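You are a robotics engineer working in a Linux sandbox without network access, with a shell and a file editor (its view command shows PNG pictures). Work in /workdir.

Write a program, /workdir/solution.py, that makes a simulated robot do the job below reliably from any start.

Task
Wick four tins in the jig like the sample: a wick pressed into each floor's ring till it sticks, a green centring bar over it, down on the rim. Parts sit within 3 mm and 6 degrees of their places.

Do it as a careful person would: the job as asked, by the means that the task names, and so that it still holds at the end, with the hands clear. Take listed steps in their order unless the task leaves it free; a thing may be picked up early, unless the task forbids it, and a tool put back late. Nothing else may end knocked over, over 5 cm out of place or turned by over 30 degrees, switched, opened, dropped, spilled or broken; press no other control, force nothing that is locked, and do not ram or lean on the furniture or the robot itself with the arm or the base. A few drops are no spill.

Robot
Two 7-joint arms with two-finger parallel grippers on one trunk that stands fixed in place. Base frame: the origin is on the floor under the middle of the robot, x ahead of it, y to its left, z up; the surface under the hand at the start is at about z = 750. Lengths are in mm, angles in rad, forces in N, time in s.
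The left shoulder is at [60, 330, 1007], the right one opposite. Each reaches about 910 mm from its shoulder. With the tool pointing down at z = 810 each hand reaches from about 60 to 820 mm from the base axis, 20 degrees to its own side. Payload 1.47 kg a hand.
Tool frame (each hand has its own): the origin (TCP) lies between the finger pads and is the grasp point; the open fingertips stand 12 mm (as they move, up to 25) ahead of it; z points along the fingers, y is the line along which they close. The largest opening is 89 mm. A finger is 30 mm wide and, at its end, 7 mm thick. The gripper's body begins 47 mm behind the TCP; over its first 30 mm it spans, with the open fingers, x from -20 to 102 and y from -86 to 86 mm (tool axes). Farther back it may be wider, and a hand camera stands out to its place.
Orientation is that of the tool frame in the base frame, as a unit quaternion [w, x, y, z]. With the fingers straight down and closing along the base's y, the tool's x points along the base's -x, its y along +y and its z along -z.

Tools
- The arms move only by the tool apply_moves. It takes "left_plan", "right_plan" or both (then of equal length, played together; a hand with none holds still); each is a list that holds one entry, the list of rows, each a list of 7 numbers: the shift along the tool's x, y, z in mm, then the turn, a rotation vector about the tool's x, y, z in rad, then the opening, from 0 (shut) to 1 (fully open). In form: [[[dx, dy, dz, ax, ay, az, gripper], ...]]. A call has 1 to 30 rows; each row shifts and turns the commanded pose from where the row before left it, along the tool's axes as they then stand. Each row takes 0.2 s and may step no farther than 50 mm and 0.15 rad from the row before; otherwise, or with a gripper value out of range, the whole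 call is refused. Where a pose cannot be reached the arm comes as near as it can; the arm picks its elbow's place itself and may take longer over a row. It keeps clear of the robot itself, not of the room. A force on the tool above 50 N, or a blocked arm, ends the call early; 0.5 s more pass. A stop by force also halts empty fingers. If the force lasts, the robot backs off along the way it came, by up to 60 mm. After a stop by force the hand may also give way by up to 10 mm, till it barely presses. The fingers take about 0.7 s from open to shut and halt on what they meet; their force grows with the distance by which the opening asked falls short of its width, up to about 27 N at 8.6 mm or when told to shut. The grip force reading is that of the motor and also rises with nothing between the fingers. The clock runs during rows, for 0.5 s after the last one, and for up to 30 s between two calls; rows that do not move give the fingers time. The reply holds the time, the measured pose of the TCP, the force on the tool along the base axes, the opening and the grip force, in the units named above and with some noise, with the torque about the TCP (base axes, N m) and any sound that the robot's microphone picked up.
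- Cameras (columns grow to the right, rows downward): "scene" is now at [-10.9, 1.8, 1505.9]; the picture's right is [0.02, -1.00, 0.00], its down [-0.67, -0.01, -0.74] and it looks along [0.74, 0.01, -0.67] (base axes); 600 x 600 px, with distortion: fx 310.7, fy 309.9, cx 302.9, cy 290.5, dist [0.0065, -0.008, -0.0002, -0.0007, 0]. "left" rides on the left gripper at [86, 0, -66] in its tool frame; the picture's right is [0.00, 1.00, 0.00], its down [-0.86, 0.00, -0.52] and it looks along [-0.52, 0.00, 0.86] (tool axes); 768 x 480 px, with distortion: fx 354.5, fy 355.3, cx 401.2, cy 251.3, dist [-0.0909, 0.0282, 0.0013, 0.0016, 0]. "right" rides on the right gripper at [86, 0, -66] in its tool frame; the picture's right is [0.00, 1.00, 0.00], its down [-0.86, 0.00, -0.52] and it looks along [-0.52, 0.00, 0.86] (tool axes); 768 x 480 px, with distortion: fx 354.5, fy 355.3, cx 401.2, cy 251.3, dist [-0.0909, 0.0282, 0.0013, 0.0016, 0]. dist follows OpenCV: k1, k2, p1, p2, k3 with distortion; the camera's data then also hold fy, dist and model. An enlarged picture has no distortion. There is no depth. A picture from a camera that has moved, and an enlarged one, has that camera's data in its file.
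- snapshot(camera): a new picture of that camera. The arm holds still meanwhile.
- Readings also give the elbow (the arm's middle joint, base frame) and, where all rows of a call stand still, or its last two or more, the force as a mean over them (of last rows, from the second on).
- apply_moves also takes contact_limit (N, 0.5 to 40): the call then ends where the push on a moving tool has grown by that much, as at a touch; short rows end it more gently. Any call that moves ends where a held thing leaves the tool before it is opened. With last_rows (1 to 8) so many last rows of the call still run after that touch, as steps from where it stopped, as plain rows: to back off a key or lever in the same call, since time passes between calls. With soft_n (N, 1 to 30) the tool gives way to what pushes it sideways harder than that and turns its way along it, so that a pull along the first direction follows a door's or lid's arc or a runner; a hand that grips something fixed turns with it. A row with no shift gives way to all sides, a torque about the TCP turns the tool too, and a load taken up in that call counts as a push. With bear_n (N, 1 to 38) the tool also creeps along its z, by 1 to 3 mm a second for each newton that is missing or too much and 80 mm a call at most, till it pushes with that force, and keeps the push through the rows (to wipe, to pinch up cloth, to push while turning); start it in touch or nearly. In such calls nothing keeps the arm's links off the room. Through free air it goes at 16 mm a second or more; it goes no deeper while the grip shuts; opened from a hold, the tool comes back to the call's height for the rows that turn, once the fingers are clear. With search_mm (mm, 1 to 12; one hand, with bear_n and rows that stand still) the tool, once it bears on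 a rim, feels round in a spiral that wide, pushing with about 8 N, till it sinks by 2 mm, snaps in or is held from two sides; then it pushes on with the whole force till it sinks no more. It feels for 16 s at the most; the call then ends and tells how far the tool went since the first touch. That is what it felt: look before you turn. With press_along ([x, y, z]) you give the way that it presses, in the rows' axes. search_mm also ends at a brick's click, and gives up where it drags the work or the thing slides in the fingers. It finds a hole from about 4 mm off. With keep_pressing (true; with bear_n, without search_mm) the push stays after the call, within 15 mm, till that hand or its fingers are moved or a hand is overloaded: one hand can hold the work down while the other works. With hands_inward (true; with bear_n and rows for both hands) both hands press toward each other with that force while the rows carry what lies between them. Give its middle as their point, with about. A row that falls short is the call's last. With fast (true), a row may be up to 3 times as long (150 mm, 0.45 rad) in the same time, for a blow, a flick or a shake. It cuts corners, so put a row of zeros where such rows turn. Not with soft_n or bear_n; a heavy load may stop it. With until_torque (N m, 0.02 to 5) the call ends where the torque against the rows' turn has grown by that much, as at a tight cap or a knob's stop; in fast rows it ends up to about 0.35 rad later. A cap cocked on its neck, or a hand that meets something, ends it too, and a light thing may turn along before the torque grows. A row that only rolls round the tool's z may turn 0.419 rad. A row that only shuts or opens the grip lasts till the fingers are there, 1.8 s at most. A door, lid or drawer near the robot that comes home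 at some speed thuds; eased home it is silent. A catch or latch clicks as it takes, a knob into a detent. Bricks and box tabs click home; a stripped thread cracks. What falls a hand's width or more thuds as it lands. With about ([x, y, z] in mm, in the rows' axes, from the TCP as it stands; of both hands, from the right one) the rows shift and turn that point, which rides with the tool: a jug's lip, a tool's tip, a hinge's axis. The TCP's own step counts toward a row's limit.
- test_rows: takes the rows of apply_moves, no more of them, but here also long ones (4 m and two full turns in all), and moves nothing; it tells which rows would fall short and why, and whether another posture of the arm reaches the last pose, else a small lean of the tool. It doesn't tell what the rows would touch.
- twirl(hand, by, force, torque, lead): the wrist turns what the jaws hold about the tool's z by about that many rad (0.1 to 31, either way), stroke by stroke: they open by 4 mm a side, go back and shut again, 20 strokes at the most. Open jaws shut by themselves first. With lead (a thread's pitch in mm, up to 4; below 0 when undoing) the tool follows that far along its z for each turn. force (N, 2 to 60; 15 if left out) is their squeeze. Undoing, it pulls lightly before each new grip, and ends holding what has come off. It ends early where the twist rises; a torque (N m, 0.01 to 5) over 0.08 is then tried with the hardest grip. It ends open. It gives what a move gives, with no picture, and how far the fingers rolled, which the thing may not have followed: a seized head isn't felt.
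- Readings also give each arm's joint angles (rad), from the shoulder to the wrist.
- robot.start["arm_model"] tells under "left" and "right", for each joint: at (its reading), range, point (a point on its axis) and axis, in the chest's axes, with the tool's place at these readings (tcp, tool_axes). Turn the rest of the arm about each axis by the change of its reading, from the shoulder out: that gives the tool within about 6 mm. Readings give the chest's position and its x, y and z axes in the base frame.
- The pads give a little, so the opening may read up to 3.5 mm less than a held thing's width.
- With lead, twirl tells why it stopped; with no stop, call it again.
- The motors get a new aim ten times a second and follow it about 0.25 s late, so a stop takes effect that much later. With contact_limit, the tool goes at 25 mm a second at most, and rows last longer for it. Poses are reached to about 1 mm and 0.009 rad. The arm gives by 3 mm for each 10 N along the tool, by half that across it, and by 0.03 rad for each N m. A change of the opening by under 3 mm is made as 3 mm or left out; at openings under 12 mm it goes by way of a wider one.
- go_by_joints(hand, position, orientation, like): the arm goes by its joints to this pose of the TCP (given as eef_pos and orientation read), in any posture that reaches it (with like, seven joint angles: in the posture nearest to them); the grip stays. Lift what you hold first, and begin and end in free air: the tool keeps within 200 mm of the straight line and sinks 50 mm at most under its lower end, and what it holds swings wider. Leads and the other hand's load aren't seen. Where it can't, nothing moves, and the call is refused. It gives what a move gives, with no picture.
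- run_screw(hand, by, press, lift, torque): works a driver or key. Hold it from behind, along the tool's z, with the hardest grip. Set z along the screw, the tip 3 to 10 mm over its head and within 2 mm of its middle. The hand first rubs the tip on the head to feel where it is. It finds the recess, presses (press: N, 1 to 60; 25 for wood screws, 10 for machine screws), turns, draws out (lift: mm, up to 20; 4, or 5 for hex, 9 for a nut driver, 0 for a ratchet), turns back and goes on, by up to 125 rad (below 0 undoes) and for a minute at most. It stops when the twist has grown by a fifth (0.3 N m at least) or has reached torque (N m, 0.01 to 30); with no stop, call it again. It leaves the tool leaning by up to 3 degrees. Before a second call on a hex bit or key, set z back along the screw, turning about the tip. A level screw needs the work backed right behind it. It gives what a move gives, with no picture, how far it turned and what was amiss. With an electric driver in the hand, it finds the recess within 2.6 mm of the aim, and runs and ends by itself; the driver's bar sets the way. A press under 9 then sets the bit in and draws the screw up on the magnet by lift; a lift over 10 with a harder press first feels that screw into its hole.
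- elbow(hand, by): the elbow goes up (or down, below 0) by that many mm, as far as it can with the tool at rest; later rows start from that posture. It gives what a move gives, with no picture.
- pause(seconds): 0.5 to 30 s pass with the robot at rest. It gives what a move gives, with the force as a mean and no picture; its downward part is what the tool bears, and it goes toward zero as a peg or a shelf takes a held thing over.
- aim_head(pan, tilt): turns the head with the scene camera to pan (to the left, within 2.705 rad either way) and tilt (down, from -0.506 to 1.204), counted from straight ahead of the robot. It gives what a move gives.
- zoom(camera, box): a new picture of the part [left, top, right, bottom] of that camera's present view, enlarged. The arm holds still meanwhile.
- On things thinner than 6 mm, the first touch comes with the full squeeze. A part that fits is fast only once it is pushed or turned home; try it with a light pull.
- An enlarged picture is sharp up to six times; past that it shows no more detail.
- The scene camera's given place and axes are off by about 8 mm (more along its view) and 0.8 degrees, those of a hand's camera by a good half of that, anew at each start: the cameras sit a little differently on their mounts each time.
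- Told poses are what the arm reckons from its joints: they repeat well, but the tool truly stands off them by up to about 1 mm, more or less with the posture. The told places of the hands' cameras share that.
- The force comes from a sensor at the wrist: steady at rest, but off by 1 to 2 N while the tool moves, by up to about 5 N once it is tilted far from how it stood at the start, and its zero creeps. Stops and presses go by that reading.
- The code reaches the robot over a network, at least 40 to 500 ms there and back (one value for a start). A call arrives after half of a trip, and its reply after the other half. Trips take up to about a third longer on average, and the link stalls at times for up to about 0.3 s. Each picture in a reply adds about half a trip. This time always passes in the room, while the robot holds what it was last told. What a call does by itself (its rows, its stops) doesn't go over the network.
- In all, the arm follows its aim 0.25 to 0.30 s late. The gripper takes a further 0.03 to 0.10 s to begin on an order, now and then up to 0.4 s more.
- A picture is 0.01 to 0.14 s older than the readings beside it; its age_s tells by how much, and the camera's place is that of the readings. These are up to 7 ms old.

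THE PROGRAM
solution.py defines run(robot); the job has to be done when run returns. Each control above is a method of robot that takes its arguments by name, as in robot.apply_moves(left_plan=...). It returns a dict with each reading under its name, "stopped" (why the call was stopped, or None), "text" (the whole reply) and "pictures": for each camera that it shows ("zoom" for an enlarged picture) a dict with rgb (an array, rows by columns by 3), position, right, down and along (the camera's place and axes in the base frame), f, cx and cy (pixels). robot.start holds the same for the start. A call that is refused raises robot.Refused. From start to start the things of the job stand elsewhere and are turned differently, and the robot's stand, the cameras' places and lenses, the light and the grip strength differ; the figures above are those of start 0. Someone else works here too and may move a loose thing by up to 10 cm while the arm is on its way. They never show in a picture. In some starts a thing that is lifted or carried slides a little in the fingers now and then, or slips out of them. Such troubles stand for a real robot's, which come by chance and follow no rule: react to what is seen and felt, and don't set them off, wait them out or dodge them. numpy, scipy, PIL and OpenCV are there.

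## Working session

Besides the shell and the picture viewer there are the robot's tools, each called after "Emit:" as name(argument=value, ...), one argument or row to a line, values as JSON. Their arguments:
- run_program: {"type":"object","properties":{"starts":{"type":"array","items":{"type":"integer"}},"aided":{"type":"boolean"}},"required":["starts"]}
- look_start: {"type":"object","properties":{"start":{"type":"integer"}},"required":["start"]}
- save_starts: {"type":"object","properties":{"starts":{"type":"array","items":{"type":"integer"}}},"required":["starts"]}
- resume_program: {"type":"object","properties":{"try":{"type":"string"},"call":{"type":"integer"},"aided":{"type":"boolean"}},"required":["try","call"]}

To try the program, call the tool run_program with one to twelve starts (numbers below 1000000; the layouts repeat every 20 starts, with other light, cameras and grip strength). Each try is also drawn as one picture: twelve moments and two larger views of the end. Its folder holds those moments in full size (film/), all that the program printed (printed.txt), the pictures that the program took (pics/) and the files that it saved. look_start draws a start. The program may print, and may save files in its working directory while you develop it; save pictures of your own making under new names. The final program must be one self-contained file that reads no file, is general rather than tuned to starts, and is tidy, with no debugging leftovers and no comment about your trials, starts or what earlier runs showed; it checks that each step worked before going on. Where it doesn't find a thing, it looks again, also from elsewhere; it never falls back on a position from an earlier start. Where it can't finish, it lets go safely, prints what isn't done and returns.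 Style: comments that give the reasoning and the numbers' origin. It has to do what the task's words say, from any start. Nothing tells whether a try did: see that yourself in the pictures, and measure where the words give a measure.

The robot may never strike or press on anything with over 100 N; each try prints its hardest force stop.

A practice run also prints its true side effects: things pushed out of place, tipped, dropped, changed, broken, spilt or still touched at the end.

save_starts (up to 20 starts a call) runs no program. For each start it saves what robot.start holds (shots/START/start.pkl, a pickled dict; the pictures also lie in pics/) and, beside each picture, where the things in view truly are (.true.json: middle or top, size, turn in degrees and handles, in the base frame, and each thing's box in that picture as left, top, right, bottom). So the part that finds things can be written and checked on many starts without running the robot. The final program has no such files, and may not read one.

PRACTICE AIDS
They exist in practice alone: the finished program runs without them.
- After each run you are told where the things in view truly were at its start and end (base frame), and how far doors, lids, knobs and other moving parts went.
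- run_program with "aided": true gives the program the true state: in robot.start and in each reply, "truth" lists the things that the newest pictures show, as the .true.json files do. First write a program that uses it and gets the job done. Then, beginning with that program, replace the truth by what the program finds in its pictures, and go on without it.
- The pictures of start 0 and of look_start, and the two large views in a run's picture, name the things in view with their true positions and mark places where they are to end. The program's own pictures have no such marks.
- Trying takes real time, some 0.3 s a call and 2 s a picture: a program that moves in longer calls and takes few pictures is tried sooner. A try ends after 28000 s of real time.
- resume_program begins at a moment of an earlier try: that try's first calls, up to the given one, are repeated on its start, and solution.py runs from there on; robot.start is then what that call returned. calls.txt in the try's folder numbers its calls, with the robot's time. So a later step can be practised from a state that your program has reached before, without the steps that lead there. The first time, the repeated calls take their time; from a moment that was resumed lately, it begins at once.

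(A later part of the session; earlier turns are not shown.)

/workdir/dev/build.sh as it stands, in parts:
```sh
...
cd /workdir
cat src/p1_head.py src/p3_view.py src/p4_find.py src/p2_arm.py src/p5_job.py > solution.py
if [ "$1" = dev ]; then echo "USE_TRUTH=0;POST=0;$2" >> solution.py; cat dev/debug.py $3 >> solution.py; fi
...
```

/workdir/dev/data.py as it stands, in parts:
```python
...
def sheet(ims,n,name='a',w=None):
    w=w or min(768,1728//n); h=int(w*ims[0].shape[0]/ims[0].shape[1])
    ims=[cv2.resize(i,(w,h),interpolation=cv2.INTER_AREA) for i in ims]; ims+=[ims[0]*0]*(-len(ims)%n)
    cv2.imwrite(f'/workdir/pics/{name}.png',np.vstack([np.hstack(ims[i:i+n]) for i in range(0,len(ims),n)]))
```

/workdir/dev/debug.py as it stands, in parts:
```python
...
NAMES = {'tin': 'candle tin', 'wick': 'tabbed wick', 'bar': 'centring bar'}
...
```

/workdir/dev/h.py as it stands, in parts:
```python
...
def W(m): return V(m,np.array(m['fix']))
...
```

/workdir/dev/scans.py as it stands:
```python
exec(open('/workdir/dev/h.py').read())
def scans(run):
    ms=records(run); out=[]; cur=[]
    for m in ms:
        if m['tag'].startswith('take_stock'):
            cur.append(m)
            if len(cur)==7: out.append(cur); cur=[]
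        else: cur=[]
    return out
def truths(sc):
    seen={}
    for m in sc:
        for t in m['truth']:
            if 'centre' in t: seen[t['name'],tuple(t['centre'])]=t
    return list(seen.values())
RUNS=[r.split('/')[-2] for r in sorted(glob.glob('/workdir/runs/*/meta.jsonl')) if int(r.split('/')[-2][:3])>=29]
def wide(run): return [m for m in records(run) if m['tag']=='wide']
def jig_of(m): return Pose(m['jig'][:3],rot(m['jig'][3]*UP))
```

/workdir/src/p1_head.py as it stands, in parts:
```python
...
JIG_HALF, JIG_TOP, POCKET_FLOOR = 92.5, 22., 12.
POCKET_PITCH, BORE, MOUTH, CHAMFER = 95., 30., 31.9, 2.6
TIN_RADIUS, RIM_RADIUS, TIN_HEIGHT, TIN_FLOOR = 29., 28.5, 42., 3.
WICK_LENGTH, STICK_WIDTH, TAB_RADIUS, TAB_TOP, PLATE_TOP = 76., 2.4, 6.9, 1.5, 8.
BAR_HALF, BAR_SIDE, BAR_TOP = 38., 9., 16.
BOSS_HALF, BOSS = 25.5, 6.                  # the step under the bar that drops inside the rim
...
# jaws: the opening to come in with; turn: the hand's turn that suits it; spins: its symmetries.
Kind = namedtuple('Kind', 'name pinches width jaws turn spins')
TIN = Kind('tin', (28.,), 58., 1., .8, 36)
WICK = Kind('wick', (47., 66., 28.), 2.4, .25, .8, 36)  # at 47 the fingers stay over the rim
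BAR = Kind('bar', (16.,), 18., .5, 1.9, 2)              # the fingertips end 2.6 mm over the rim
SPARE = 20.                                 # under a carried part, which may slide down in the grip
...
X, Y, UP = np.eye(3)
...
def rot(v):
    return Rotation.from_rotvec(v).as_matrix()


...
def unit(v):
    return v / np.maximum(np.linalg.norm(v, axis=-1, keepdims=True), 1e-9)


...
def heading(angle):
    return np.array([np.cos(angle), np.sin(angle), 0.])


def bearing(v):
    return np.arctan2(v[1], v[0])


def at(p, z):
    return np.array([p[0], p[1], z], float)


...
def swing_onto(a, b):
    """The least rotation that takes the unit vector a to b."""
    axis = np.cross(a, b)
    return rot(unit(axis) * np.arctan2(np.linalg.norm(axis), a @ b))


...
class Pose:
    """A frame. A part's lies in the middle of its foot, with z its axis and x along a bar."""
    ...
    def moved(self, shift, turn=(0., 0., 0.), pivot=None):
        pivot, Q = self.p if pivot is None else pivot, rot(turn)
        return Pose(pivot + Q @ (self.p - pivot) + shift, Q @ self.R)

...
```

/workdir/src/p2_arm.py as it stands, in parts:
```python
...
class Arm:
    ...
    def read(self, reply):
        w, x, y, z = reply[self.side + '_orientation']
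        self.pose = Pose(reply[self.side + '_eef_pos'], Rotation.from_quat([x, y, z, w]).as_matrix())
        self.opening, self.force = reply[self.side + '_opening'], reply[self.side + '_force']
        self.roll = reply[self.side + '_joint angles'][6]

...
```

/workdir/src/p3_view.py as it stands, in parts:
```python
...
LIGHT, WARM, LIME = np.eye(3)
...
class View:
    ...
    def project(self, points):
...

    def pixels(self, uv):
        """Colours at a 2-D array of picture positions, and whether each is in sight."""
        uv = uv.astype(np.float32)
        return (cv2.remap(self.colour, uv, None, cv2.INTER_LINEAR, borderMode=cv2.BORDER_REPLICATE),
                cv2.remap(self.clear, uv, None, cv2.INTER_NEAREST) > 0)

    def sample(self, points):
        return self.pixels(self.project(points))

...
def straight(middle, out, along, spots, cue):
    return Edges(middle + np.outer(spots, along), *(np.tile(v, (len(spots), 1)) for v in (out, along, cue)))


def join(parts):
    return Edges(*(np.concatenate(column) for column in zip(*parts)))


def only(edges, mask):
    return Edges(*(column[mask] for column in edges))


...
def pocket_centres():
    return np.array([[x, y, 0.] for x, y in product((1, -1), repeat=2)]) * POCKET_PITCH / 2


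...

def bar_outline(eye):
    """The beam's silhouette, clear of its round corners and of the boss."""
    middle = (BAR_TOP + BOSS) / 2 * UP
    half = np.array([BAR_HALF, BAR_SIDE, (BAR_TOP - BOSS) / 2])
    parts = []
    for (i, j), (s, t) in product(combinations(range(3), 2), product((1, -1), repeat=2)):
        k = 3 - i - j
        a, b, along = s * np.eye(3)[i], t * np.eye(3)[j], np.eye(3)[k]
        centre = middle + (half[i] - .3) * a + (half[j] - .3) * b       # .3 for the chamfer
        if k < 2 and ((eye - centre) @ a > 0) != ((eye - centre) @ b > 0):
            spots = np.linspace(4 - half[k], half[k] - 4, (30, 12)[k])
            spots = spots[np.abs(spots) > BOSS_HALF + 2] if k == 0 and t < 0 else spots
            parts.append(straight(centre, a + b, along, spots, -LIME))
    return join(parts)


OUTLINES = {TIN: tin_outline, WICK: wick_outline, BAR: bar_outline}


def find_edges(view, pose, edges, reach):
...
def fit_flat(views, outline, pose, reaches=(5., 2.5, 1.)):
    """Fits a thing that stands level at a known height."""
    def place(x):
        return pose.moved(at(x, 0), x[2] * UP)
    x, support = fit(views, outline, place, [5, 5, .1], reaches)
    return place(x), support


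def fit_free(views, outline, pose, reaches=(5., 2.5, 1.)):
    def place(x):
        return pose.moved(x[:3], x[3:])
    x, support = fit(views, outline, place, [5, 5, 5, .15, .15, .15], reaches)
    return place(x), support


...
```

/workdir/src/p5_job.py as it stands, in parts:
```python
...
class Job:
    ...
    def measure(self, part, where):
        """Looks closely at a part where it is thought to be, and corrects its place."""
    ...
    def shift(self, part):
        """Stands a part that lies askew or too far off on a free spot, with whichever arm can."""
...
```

View /workdir/pics/a.png

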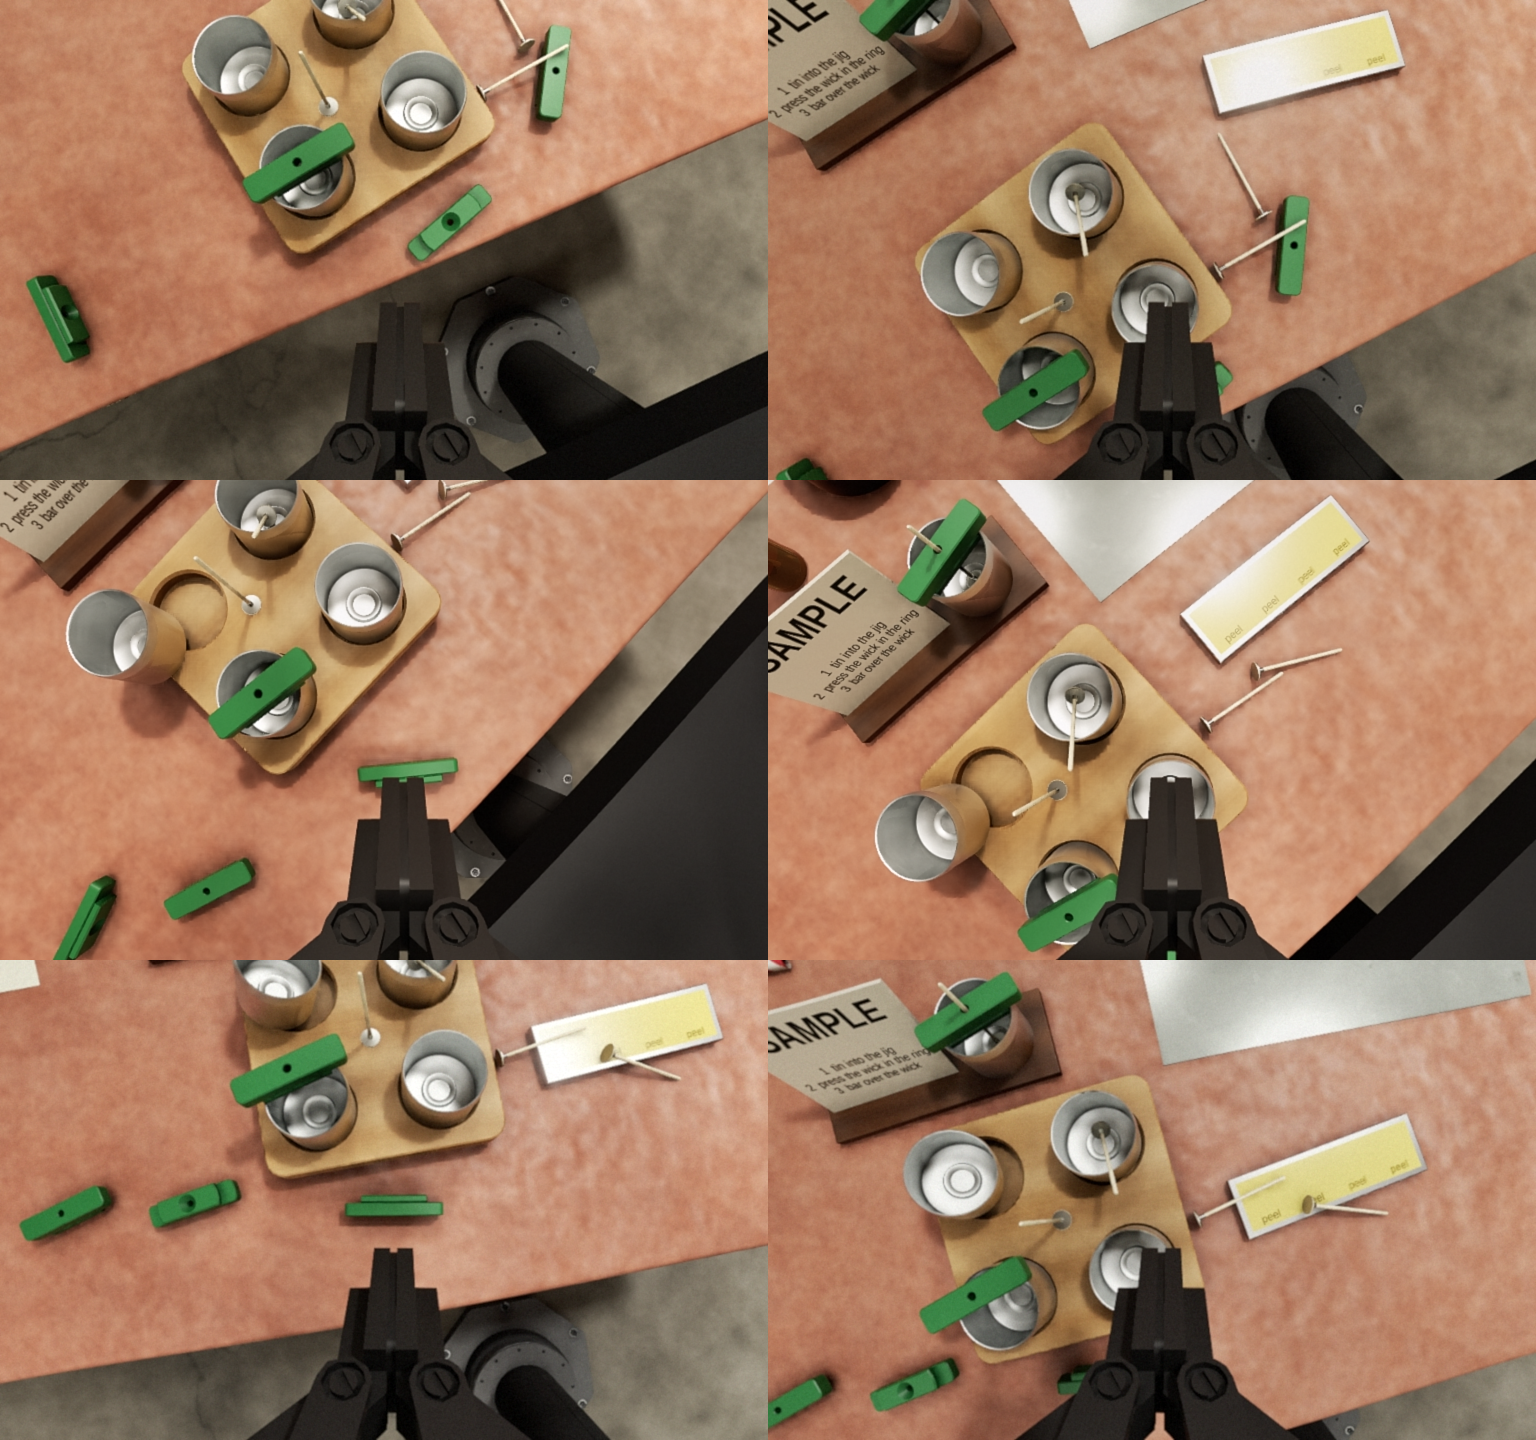

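```bash
cd /workdir; python - <<'EOF'
s=open('src/p3_view.py').read()
a=s.index("def bar_outline"); b=s.index("OUTLINES =")
s=s[:a]+'''def bar_outline(eye):
    """The silhouette of beam and boss, clear of their round corners."""
    beam = (BAR_TOP + BOSS) / 2 * UP, np.array([BAR_HALF, BAR_SIDE, (BAR_TOP - BOSS) / 2])
    boss = BOSS / 2 * UP, np.array([BOSS_HALF, BAR_SIDE, BOSS / 2])
    parts = []
    for (middle, half), (other, size) in ((beam, boss), (boss, beam)):
        for k, s, t in product((0, 1), (1, -1), (1, -1)):
            a, b, along = s * (Y, X)[k], t * UP, (X, Y)[k]
            centre = middle + (half - .3) * (a + b)                     # .3 for the chamfer
            if ((eye - centre) @ a > 0) != ((eye - centre) @ b > 0):
                edge = straight(centre, a + b, along, np.arange(4 - half[k], half[k] - 3.9, (2.5, 1)[k]), -LIME)
                # Slab test: is the other box in the line of sight?
                near, far = np.sort([(other + sign * (size + .5) - eye) / (edge.points - eye + 1e-9)
                                     for sign in (1, -1)], 0)
                parts.append(only(edge, near.max(1) > far.min(1)))
    return join(parts)


'''+s[b:]
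open('src/p3_view.py','w').write(s)
EOF
cat > /tmp/a.py <<'EOF'
exec(open('/workdir/dev/scans.py').read())
# stick colours on upright wicks
for r in ('039_start3','039_start13','039_start6','039_start0','037_start59','037_start4','034_start2','034_start9','033_start10','032_start19'):
    sc=scans(r)[0]; cols=[]; bg=[]
    vs=[W(m) for m in sc]; m=sc[0]
    off=np.array(m['jig'][:3])-[t for t in truths(sc) if t['name']=='wicking jig'][0]['centre']-11*UP
    for t in truths(sc):
        if t['name']!='tabbed wick': continue
        pose,sup=fit_flat(vs,wick_outline,Pose(np.array(t['centre'])-38*UP+off))
        for v in vs:
            c,ok=v.sample(pose(np.linspace(25,72,10)[None,:,None]*UP)); cols+=list(c[ok])
            c,ok=v.sample(pose(np.linspace(25,72,10)[None,:,None]*UP+5*unit(np.cross(UP,v.origin-pose.p)))); bg+=list(c[ok])
    print(r,np.percentile(cols,[10,50,90],axis=0).T.round(2).tolist(),np.median(bg,0),round(sup,2))
EOF
python /tmp/a.py
```

```text
039_start3 [[4.93, 5.05, 5.17], [0.33, 0.46, 0.55], [0.09, 0.12, 0.27]] [ 5.19  0.43 -0.04] 0.41
039_start13 [[4.89, 5.0, 5.24], [0.4, 0.48, 0.59], [0.1, 0.16, 0.27]] [5.29 0.42 0.07] 0.83
039_start6 [[4.93, 5.03, 5.24], [0.3, 0.42, 0.57], [0.07, 0.16, 0.3]] [5.21 0.47 0.24] 0.76
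039_start0 [[4.92, 5.0, 5.25], [0.33, 0.47, 0.54], [0.06, 0.14, 0.26]] [5.26 0.51 0.21] 0.83
037_start59 [[4.99, 5.1, 5.37], [0.31, 0.44, 0.56], [0.11, 0.17, 0.27]] [5.34 0.42 0.15] 0.93
037_start4 [[4.87, 4.92, 5.01], [0.39, 0.5, 0.6], [0.13, 0.18, 0.37]] [5.11 0.56 0.19] 0.89
034_start2 [[4.83, 4.98, 5.06], [0.26, 0.35, 0.44], [0.09, 0.13, 0.3]] [ 5.    0.39 -0.04] 0.47
034_start9 [[4.91, 5.09, 5.27], [0.25, 0.36, 0.48], [0.05, 0.09, 0.22]] [ 5.12  0.42 -0.1 ] 0.44
033_start10 [[4.95, 5.03, 5.13], [0.27, 0.38, 0.45], [0.19, 0.25, 0.35]] [5.15 0.39 0.3 ] 0.58
032_start19 [[4.8, 4.93, 5.22], [0.22, 0.38, 0.46], [0.1, 0.15, 0.27]] [5.21 0.33 0.15] 0.66
```

```bash
cd /workdir; cat > src/p4_find.py <<'EOF'
# ---------------------------------------------------------------------------- finding things

class Plan:
    """Resamples pictures onto a level grid, on which a part has its true size and shape."""

    def __init__(self, views, low, high, step=1.5):
        self.views, self.step = views, step
        x, y = np.mgrid[low[0]:high[0]:step, low[1]:high[1]:step]
        self.grid = np.dstack([x, y, 0 * x]).astype(np.float32)

    def layers(self, z):
        return [view.sample(self.grid + z * UP) for view in self.views]

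    def offsets(self, radius):
        n = int(radius / self.step)
        return np.mgrid[-n:n + 1, -n:n + 1] * self.step

    def pool(self, layers, measure):
        """The sum of a measure of colour over the views that see each cell, and their number."""
        return sum(measure(colour) * clear for colour, clear in layers), sum(1. * clear for _, clear in layers)

    def mean(self, pooled, kernel):
        kernel = kernel / np.abs(kernel).sum()
        total, seen = fftconvolve(pooled[0], kernel, 'same').real, fftconvolve(pooled[1], np.abs(kernel), 'same')
        return total / np.maximum(seen, .7)

    def contrast(self, layers, cue, disc, ring):
        """By how much the cue is greater in a ring round each cell than in a disc on it."""
        pooled, r = self.pool(layers, lambda colour: colour @ cue), np.hypot(*self.offsets(ring[1]))
        return self.mean(pooled, 1. * ((r >= ring[0]) & (r <= ring[1]))) - self.mean(pooled, 1. * (r <= disc))

    def roundness(self, layers, radius, blur=1.5):
        """How well the edges round each cell run along a circle of this radius, from -1 to 1."""
        def direction(colour):
            slope = cv2.Sobel(colour, cv2.CV_32F, 0, 1) + 1j * cv2.Sobel(colour, cv2.CV_32F, 1, 0)
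            doubled = (slope / 8) ** 2 @ np.ones(3, np.float32)     # squared: the step's sign drops out
            return doubled / (np.abs(doubled) + .03 ** 2)
        x, y = self.offsets(radius + 3 * blur)
        kernel = np.exp(-.5 * ((np.hypot(x, y) - radius) / blur) ** 2 - 2j * np.arctan2(y, x))
        return self.mean(self.pool(layers, direction), kernel)

    def peaks(self, score, least, spacing, z, yaws=0.):
        """The score's peaks, each with its pose."""
        score, yaws, found = score.copy(), yaws + 0 * score, []
        while score.max() > least and len(found) < 12:
            cell = np.unravel_index(np.argmax(score), score.shape)
            found.append((score[cell], Pose(self.grid[cell] + z * UP, rot(yaws[cell] * UP))))
            score[np.linalg.norm(self.grid - self.grid[cell], axis=2) < spacing] = -1
        return found


def find_jig(plan, table):
    """Four circles on a square: empty pockets, or the rims of tins in them."""
    z = table + JIG_TOP
    rings = np.maximum(plan.roundness(plan.layers(z), (BORE + MOUTH) / 2, 2.),
                       plan.roundness(plan.layers(table + POCKET_FLOOR + TIN_HEIGHT), RIM_RADIUS, 2.))
    yaws = np.radians(np.arange(-45, 45, 2))
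    scores = np.array([np.min([ndimage.shift(rings, -(rot(yaw * UP) @ c)[:2] / plan.step, order=0)
                               for c in pocket_centres()], 0) for yaw in yaws])
    return [pose for _, pose in plan.peaks(scores.max(0), .15, 150, z, yaws[scores.argmax(0)])[:1]]


def spot_tins(plan, foot):
    """Rims that are greyer inside than their surroundings, and not black like the dishes."""
    layers = plan.layers(foot + TIN_HEIGHT)
    grey, dark = (plan.contrast(layers, cue, 24, (33, 42)) for cue in (WARM, LIGHT))
    return plan.peaks(plan.roundness(layers, RIM_RADIUS) * (grey > .12) * (dark < .8), .25, 45, foot)


def spot_tabs(plan, foot):
    """Grey discs on the yellow plate, on the table or on wood."""
    layers = plan.layers(foot + TAB_TOP)
    grey = plan.contrast(layers, WARM, 6, (9, 13))
    return plan.peaks(plan.roundness(layers, TAB_RADIUS, 1.) * np.clip(grey / .15, 0, 1), .2, 14, foot)


def spot_bars(plan, foot):
    """Green rectangles of the bar's size with no green round them."""
    green = plan.pool(plan.layers(foot + BAR_TOP - 4), lambda c: np.clip((c @ (LIME - WARM) - .25) / .3, 0, 1))
    x, y = plan.offsets(BAR_HALF + 14)
    share, yaws, scores = green[0] / np.maximum(green[1], 1), np.radians(np.arange(0, 180, 7.5)), []
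    for yaw in yaws:
        outside = np.maximum(np.abs(x * np.cos(yaw) + y * np.sin(yaw)) - BAR_HALF,
                             np.abs(y * np.cos(yaw) - x * np.sin(yaw)) - BAR_SIDE)
        inside, fringe = outside < 0, np.abs(outside - 4) < 4
        scores.append(cv2.filter2D(share, -1, inside / inside.sum() - fringe / fringe.sum()))
    return plan.peaks(np.max(scores, 0), .3, 25, foot, yaws[np.argmax(scores, 0)])


def stick_evidence(views, middles, axes, spots):
    """How much it looks like a stick at the spots along each of some lines, from 0 to 1."""
    points = middles[:, None] + spots[:, None] * axes[:, None]
    total, count = 0, 0
    for view in views:
        uv = view.project(points).astype(np.float32)
        run = (uv[:, -1] - uv[:, 0]) @ [1, 1j]
        lines, clear = view.read(view.lines, uv), view.read(view.clear, uv) > 0
        along = (lines @ [1, 1j] * np.exp(-2j * np.angle(run))[:, None]).real
        weight = clear * np.clip(np.abs(run) / np.ptp(spots) * 3, 0, 1)[:, None]    # end-on, it is a dot
        total, count = total + weight * np.clip(along / .08, 0, 1), count + weight
    return total / (count + .5)


def spot_sticks(views, table):
    """Wicks that lie anyhow. A thin cream line in one picture is swept through the heights at
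    which its ends could be, till it falls on such a line in the other pictures too."""
    heights = table + np.array(list(product(np.arange(1, 100, 3.), repeat=2))).T[..., None]
    found = []
    for view in views:
        strong = (np.linalg.norm(view.lines, axis=2) > .08).astype(np.uint8) * view.clear
        segments = cv2.HoughLinesP(strong, 1, np.pi / 180, 40, minLineLength=30, maxLineGap=3)
        for ends in [] if segments is None else segments.reshape(-1, 2, 2):
            rays = view.rays(ends)[:, None]
            a, b = view.origin + rays * (heights - view.origin[2]) / rays[..., 2:]
            fits = np.linalg.norm(b - a, axis=1) < WICK_LENGTH + 5
            if fits.any():
                middles, axes = (a + b)[fits] / 2, unit(b - a)[fits]
                score = stick_evidence(views, middles, axes, np.linspace(-15, 15, 6)).mean(1)
                found += [(score.max(), middles[score.argmax()], axes[score.argmax()])]
    spots, poses = np.arange(-100., 101), []
    template = np.r_[np.ones(46), np.full(20, 2.), np.full(10, -3.)] / 86       # foot + 10 to past the tip
    for _, middle, axis in (line for line in found if line[0] > .3):
        for axis in (axis, -axis):
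            score = np.correlate(stick_evidence(views, middle[None], axis[None], spots)[0], template)
            poses.append((score.max(), Pose(middle + (spots[score.argmax()] - 10) * axis, swing_onto(UP, axis))))
    return poses
EOF
python - <<'EOF'
s=open('/workdir/src/p3_view.py').read()
a=s.index("    def pixels(self"); b=s.index("    def sample(self")
s=s[:a]+'''    def rays(self, uv):
        told = self.told
        lens = np.array([[told['f'], 0, told['cx']], [0, told.get('fy', told['f']), told['cy']], [0, 0, 1]])
        flat = cv2.undistortPoints(uv[:, None].astype(float), lens, np.array(told['dist'], float))[:, 0]
        return np.c_[flat, np.ones(len(uv))] @ self.axes

    @cached_property
    def lines(self):
        """Thin cream lines: per pixel a vector of their contrast, at twice their angle."""
        total = 0
        for angle in np.arange(8) * np.pi / 8:
            left, right = (self.colour - cv2.warpAffine(self.colour, np.c_[np.eye(2), 3 * heading(angle + side)[:2]],
                                                        self.clear.shape[::-1], borderMode=cv2.BORDER_REPLICATE)
                           for side in (np.pi / 2, -np.pi / 2))
            total += np.sqrt(np.maximum(np.sum(left * right, 2), 0))[..., None] * heading(2 * angle)[:2] / 2
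        light, warm, lime = self.colour.transpose(2, 0, 1)
        cream = (light > 4.5) & (np.abs(warm - .42) < .27) & (np.abs(lime - .2) < .25)
        return cv2.GaussianBlur((total * cream[..., None]).astype(np.float32), (0, 0), .8)

    def read(self, image, uv):
        return cv2.remap(image, uv.astype(np.float32), None, cv2.INTER_LINEAR, borderMode=cv2.BORDER_REPLICATE)

    def pixels(self, uv):
        """Colours at a 2-D array of picture positions, and whether each is in sight."""
        return self.read(self.colour, uv), self.read(self.clear, uv) > 0

'''+s[b:]
open('/workdir/src/p3_view.py','w').write(s)
EOF
cat > /tmp/a.py <<'EOF'
exec(open('/workdir/dev/scans.py').read())
ims=[]
for r,k in (('039_start3',4),('039_start6',3),('039_start13',4)):
    v=W(wide(r)[k]); t=time.time(); L=np.linalg.norm(v.lines,axis=2); print(time.time()-t)
    ims.append(cv2.cvtColor(np.clip(L/.16*255,0,255).astype(np.uint8),cv2.COLOR_GRAY2BGR))
v=W(scans('039_start3')[0][5]);L=np.linalg.norm(v.lines,axis=2);ims.append(cv2.cvtColor(np.clip(L/.16*255,0,255).astype(np.uint8),cv2.COLOR_GRAY2BGR))
sheet(ims,2,w=600)
for r in ('039_start3','039_start6','039_start13'):
    sc=wide(r); vs=[W(m) for m in sc]; t=time.time(); f=spot_sticks(vs,sc[0]['jig'][2]-22); print(r,len(f),time.time()-t)
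    print([(t['centre'],t['tilt']) for t in truths(sc) if 'tabbed' in t['name']])
    out=[]
    for s,p in sorted(f,key=lambda o:-o[0]):
        c=p(38*UP)
        if all(np.linalg.norm(c-o)>12 for o in out): out.append(c); print('  ',round(s,2),c.round(),round(np.degrees(p.tilt)))
        if len(out)>9: break
EOF
python /tmp/a.py
```

```text
0.12785720825195312
0.11254715919494629
0.11746716499328613
039_start3 418 4.749777317047119
[([566.0, 18.0, 754.0], 95), ([582.0, 140.0, 798.0], 43), ([509.0, 31.0, 764.0], 80), ([538.0, 184.0, 810.0], 0)]
   0.92 [568.  19. 751.] 95
   0.77 [509.  32. 761.] 98
   0.75 [537. 185. 805.] 2
   0.68 [579. 142. 799.] 43
   0.64 [ 342. -388.  768.] 127
   0.64 [ 288. -309.  785.] 120
   0.63 [508.  46. 759.] 81
   0.61 [772. 276. 772.] 83
   0.6 [799. 203. 796.] 30
   0.6 [815. 319. 799.] 88
039_start6 352 3.9931740760803223
[([613.0, 18.0, 758.0], 101), ([696.0, 189.0, 797.0], 46), ([645.0, 101.0, 760.0], 87), ([665.0, 237.0, 810.0], 0)]
   0.84 [614.  18. 759.] 101
   0.79 [647.  97. 758.] 90
   0.76 [666. 238. 805.] 2
   0.74 [693. 189. 797.] 45
   0.7 [814. 352. 775.] 93
   0.66 [608.   1. 756.] 71
   0.6 [807. 343. 785.] 90
   0.6 [575. 287. 770.] 90
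   0.57 [816. 360. 787.] 87
   0.56 [665. 239. 817.] 176
039_start13 458 4.611058712005615
[([424.0, -153.0, 754.0], 95), ([498.0, 6.0, 798.0], 42), ([431.0, -100.0, 754.0], 95), ([478.0, 51.0, 810.0], 0)]
   0.93 [ 423. -154.  756.] 97
   0.92 [ 431. -101.  754.] 92
   0.8 [478.  50. 814.] 1
   0.77 [376.  84. 771.] 90
   0.74 [496.   8. 801.] 41
   0.67 [647.  86. 780.] 90
   0.65 [ 224. -652.  773.] 119
   0.65 [480.  50. 798.] 6
   0.65 [ 212. -671.  750.] 90
   0.64 [ 215. -662.  762.] 110
```

View /workdir/pics/a.png

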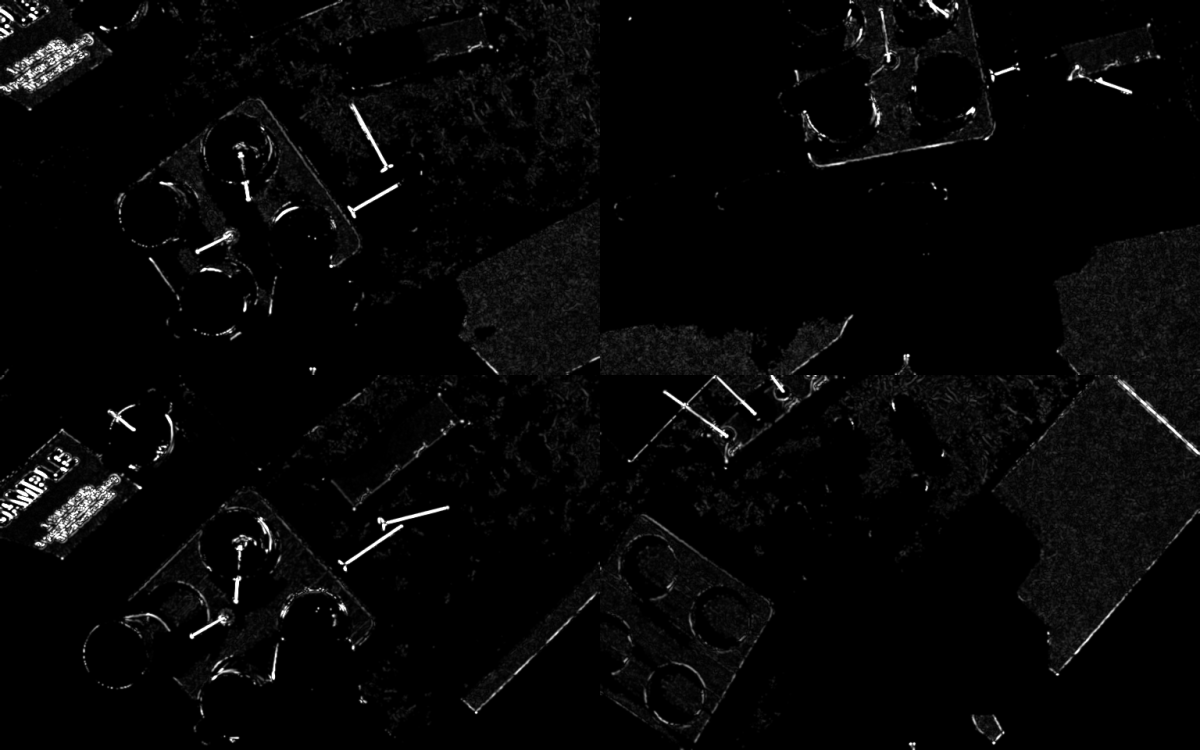

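```bash
cd /workdir; python - <<'EOF'
s=open('src/p3_view.py').read()
s=s.replace("cream = (light > 4.5) & (np.abs(warm - .42) < .27) & (np.abs(lime - .2) < .25)","cream = (light > 4.5) & (np.abs(warm - .42) < .32) & (np.abs(lime - .25) < .35)")
open('src/p3_view.py','w').write(s)
s=open('src/p4_find.py').read()
s=s.replace("np.clip(along / .08, 0, 1)","np.clip(along / .12 - .15, 0, 1)").replace("axis=2) > .08)","axis=2) > .1)")
s+='''

# Per kind: its search, and the heights over the table at which its foot comes to stand.
SEARCHES = {TIN: (spot_tins, (0, POCKET_FLOOR, JIG_TOP)),
            WICK: (spot_tabs, (0, PLATE_TOP, POCKET_FLOOR + TIN_FLOOR, JIG_TOP)),
            BAR: (spot_bars, (0, PLATE_TOP, JIG_TOP, 36, POCKET_FLOOR + TIN_HEIGHT - BOSS))}


def identify(views, kind, guess, table):
    """Fits a part near the guess. One that stands upright is set exactly so, on its level."""
    outline, middle = OUTLINES[kind], guess(kind.height / 2 * UP)
    views = [view for view in views if view.sample(middle[None, None])[1].all()]
    if not views:
        return 0., guess
    pose, support = fit_free(views, outline, guess)
    if kind is BAR and (support < .75 or pose.tilt > .07):     # it may lie on any face, or aslant
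        starts = [guess.moved(0, roll * guess.R[:, 0], middle).moved(0, pitch * guess.R[:, 1], middle)
                  for roll, pitch in product(np.arange(4) * np.pi / 2, (0, .5, -.5))]
        pose, support = max((fit_free(views, outline, start, (8., 5., 2.5, 1.)) for start in starts),
                            key=lambda option: option[1])
    if pose.tilt < .07:
        level = min(table + np.array(SEARCHES[kind][1]), key=lambda z: abs(z - pose.p[2]))
        foot = at(pose.p, level) if abs(level - pose.p[2]) < 3 else pose.p
        pose, support = fit_flat(views, outline, Pose(foot, rot(pose.yaw * UP)), (2., 1.))
    elif kind is not BAR:
        pose = Pose(pose.p, rot(bearing(pose.R[:, 2]) * UP) @ rot(pose.tilt * Y))
    return support, pose


def best_distinct(options, kind, count):
    """The best of the (score, pose) options, leaving out those that are the same part again."""
    kept = []
    for score, pose in sorted(options, key=lambda option: -option[0]):
        middle = pose(kind.height / 2 * UP)
        if len(kept) < count and all(np.linalg.norm(middle - p(kind.height / 2 * UP)) > kind.spacing for _, p in kept):
            kept.append((score, pose))
    return kept


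def find_parts(plan, kind, table, wanted):
    search, levels = SEARCHES[kind]
    guesses = [guess for level in levels for guess in search(plan, table + level) if wanted(guess[1].p)]
    guesses = best_distinct(guesses, kind, 8)
    if kind is WICK:
        sticks = [guess for guess in spot_sticks(plan.views, table) if wanted(guess[1].p)]
        for up in (True, False):                # either end may be the foot
            guesses += best_distinct([s for s in sticks if (s[1].R[:, 2] @ [1, 1, 3] > 0) == up], kind, 10)
    options = [identify(plan.views, kind, pose, table) for _, pose in guesses]
    return best_distinct(options, kind, 7)
'''
open('src/p4_find.py','w').write(s)
s=open('src/p1_head.py').read()
s=s.replace("'name pinches width jaws turn spins')","'name height spacing pinches width jaws turn spins')")
s=s.replace("Kind('tin', ","Kind('tin', TIN_HEIGHT, 45., ").replace("Kind('wick', ","Kind('wick', WICK_LENGTH, 14., ").replace("Kind('bar', ","Kind('bar', BAR_TOP, 17., ")
open('src/p1_head.py','w').write(s)
EOF
cat > dev/t7.py <<'EOF'
exec(open('/workdir/dev/scans.py').read())
def test(label,sc,kinds=(TIN,WICK,BAR)):
    vs=[W(m) for m in sc]; jig=jig_of(sc[0]); table=jig.p[2]-22; T=truths(sc)
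    off=jig.p-[t for t in T if t['name']=='wicking jig'][0]['centre']-11*UP
    plan=Plan(vs,jig.p-(330,560,0),jig.p+(200,560,0))
    def wanted(p):
        d=p-jig.p; return -330<d[0]<200 and abs(d[1])<560 and not (d[0]>135 and -95<d[1]<245)
    for kind in kinds:
        t0=time.time(); found=find_parts(plan,kind,table,wanted); out=[]; L=[t for t in T if t['name']==NAMES[kind]]; hit=set()
        for s,p in found:
            c=p(kind.height/2*UP)-off; t=min(L,key=lambda t:np.linalg.norm(c-t['centre'])); e=np.linalg.norm(c-t['centre']); dt=np.degrees(p.tilt)-t['tilt']
            if e<3 and abs(dt)<5: hit.add(id(t)); out.append(f"{s:.2f}"+(f"/{t['tilt']}" if t['tilt']>3 else ''))
            elif s>.25: out.append(f"({s:.2f}"+(f" e{e:.0f} t{dt:.0f})" if e<20 else f" X{np.round(c-jig.p).astype(int).tolist() if s>.45 else ''})"))
        print(label,kind.name,' '.join(out),*['MISS',[(np.round(t['centre']-jig.p).astype(int).tolist(),t['tilt']) for t in L if id(t) not in hit]]*(len(hit)<len(L)),f"{time.time()-t0:.0f}s",flush=True)
if __name__=='__main__':
    kinds=[k for k in (TIN,WICK,BAR) if k.name[0] in sys.argv[1]]
    for a in sys.argv[2:]:
        r,k=a.split(':'); r=r.replace('_','_start')
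        test(a,wide(r) if k=='w' else wide(r)[:7] if k=='n' else scans(r)[int(k)],kinds)
EOF
(python dev/t7.py twb 039_3:w 039_6:w 039_13:w 039_3:0 039_0:0 > /tmp/o1 2>&1 & python dev/t7.py twb 039_6:0 039_13:0 032_10:3 032_2:3 033_4:1 033_9:0 033_9:3 037_19:5 > /tmp/o2 2>&1; wait); cat /tmp/o1 /tmp/o2
```

```text
039_3:w tin 0.73 0.65 0.57 0.54 2s
039_3:w wick 0.70 0.62/43 0.62/80 (0.59 X[-235, -448, 54]) 0.53/95 (0.50 X[-202, -520, 46]) (0.47 X[-124, -43, 33]) 9s
039_3:w bar 0.86/90 (0.68 e1 t-8) 0.66 0.58 (0.35 e20 t90) MISS [([-125, -43, -12], 180)] 17s
039_6:w tin 0.77 0.72 0.63/21 0.47 2s
039_6:w wick 0.84 (0.76 e4 t-3) 0.66/46 0.54/87 (0.45 X) (0.44 X) (0.44 e14 t0) MISS [([-52, -223, -12], 101)] 9s
039_6:w bar 0.77 (0.72 e4 t0) 0.70/180 0.69 (0.34 X) MISS [([-128, 1, -11], 90)] 13s
039_13:w tin 0.82 0.80 0.74 0.52 2s
039_13:w wick 0.79 0.75/95 0.73/95 0.71/42 (0.59 X[-245, -271, 43]) (0.54 X[110, 590, -17]) (0.44 e14 t0) 10s
039_13:w bar 0.89/90 0.84/90 0.83 0.79/6 (0.47 e18 t85) (0.39 X) 12s
039_3:0 tin 0.88 0.88 0.79 0.78 1s
039_3:0 wick (0.77 e5 t0) 0.71 (0.68 e5 t0) (0.62 e3 t0) (0.62 X[-300, -288, 36]) (0.52 X[67, -262, 76]) (0.44 X) MISS [([95, -192, 26], 0), ([88, -230, 26], 0), ([80, -267, 26], 0)] 3s
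039_3:0 bar 0.85 0.78 (0.68 e1 t5) 0.66 (0.50 X[-93, -284, -15]) (0.44 e16 t83) (0.40 e18 t93) MISS [([-15, -256, -12], 0)] 7s
039_0:0 tin 0.99 0.97 0.95 0.89 1s
039_0:0 wick 0.90 0.83 0.78 0.77 (0.64 X[65, 558, 31]) (0.56 X[150, 158, 34]) (0.49 X[47, 551, 61]) 3s
039_0:0 bar 0.97 (0.84 e1 t9) 0.75 0.73 (0.64 X[-186, -122, -14]) (0.51 e18 t90) (0.48 X[-76, -168, -8]) MISS [([-179, -209, -12], 0)] 5s
039_6:0 tin 0.94 0.87 0.79 0.76 1s
039_6:0 wick 0.78 0.77 0.76 0.74 (0.54 X[138, 114, 30]) (0.51 e18 t6) (0.50 X[113, 85, 58]) 3s
039_6:0 bar (0.90 e2 t13) (0.75 e2 t10) 0.58 0.58 (0.39 e18 t89) (0.36 X) (0.27 X) MISS [([-116, -183, -12], 0), ([-128, -299, -12], 0)] 7s
039_13:0 tin 0.94 0.78 0.74 0.69 1s
039_13:0 wick 0.87 0.85 0.76 0.70 (0.66 X[-275, -438, 59]) (0.57 X[101, 592, -7]) (0.55 X[-246, -269, 40]) 3s
039_13:0 bar (0.83 e1 t5) 0.79 0.75 (0.61 X[-145, -41, 7]) 0.58 (0.47 e19 t87) (0.45 e18 t97) MISS [([-91, -185, -13], 0)] 6s
032_10:3 tin 0.83 0.64 0.63 0.62 (0.27 X) 1s
032_10:3 wick 0.62 (0.61 e11 t2) (0.59 X[53, -331, -15]) (0.46 X[91, -105, 66]) (0.43 X) (0.43 X) (0.42 X) MISS [([47, 49, 32], 0), ([-46, 49, 32], 0), ([-35, -42, 23], 53)] 3s
032_10:3 bar 1.00 0.97 (0.88 X[15, -415, 21]) 0.70 0.67 (0.48 X[53, 57, 12]) (0.44 X) 5s
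032_2:3 tin 0.65 0.59 0.53 0.50 (0.28 X) 1s
032_2:3 wick (0.64 X[190, -161, -19]) (0.63 X[162, -404, -1]) (0.63 X[-139, 348, 61]) 0.57/40 (0.54 X[-140, 329, 67]) (0.49 e5 t6) (0.49 X[156, -346, 13]) MISS [([50, 46, 31], 0), ([-46, 48, 31], 0), ([45, -48, 31], 0)] 3s
032_2:3 bar (0.83 e1 t5) 0.71 (0.64 e5 t176) 0.63 (0.49 e17 t92) (0.41 e18 t141) (0.41 e19 t92) MISS [([25, -273, -14], 0), ([-47, 48, 34], 0)] 7s
033_4:1 tin 0.91/10 0.89 0.87 0.74 (0.36 X) 1s
033_4:1 wick 0.98 0.90 0.89 0.83 (0.55 X[146, 136, 15]) (0.51 X[-7, -301, 72]) (0.51 X[145, 148, 27]) 3s
033_4:1 bar 0.99 0.96 (0.87 e3 t8) (0.58 X[-85, -294, -13]) (0.57 X[-77, -259, 10]) (0.48 e17 t89) MISS [([-147, -9, -12], 0), ([-173, -296, -12], 0)] 6s
033_9:0 tin 0.88 0.83 0.81 0.77 1s
033_9:0 wick 1.00 0.97 (0.85 X[-128, -552, 40]) (0.85 e16 t0) 0.77 0.76 (0.73 X[-133, -577, 15]) 3s
033_9:0 bar 0.96 (0.86 X[77, -340, 25]) (0.81 e1 t6) (0.80 e2 t7) 0.79 (0.68 X[96, -339, 21]) (0.48 e19 t89) MISS [([1, -180, -13], 0), ([27, -278, -13], 0)] 6s
033_9:3 tin 0.67 0.63 0.61 0.61 1s
033_9:3 wick (0.54 X[-100, -39, -2]) (0.53 e3 t6) (0.50 X[48, 85, 1]) 0.49 (0.47 X[83, -250, 71]) (0.45 X[84, -236, 68]) (0.44 X) MISS [([54, 38, 32], 0), ([39, -55, 32], 0), ([-55, -41, 32], 0)] 3s
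033_9:3 bar (0.86 e2 t6) (0.83 e0 t6) 0.70 0.54 (0.40 X) (0.39 X) (0.38 X) MISS [([53, 39, 35], 0), ([-55, -40, 35], 0)] 8s
037_19:5 tin 0.96 0.78 0.67 0.67 1s
037_19:5 wick 0.81 0.69 0.67 0.54 (0.45 X[-158, -7, 33]) (0.38 e17 t6) (0.36 X) 3s
037_19:5 bar 0.84 0.81/90 0.73 0.67 (0.60 X[-152, -292, 39]) (0.48 X[-96, -286, -13]) (0.46 X[-83, -241, -9]) 7s
```

```bash
cd /workdir; cat > /tmp/a.py <<'EOF'
exec(open('/workdir/dev/scans.py').read())
ims=[]
for r,c in (('039_start3',(421,133,758)),('039_start13',(306,61,759)),('039_start6',(537,242,759))):
    sc=wide(r); vs=[W(m) for m in sc]; c=np.array(c,float)
    vs=sorted([v for v in vs if v.sample(c[None,None]+[[[30,0,0],[-30,0,0],[0,30,0],[0,-30,0]]])[1].all()],key=lambda v:np.linalg.norm(v.origin-c))[:4]
    for v in vs:
        u=v.project(c); ims.append(cv2.resize(cv2.getRectSubPix(np.ascontiguousarray(v.told['rgb'][:,:,::-1]),(120,120),tuple(u)),(360,360),interpolation=cv2.INTER_CUBIC))
sheet(ims,4,w=330)
EOF
python /tmp/a.py
```

```text
(no output)
```

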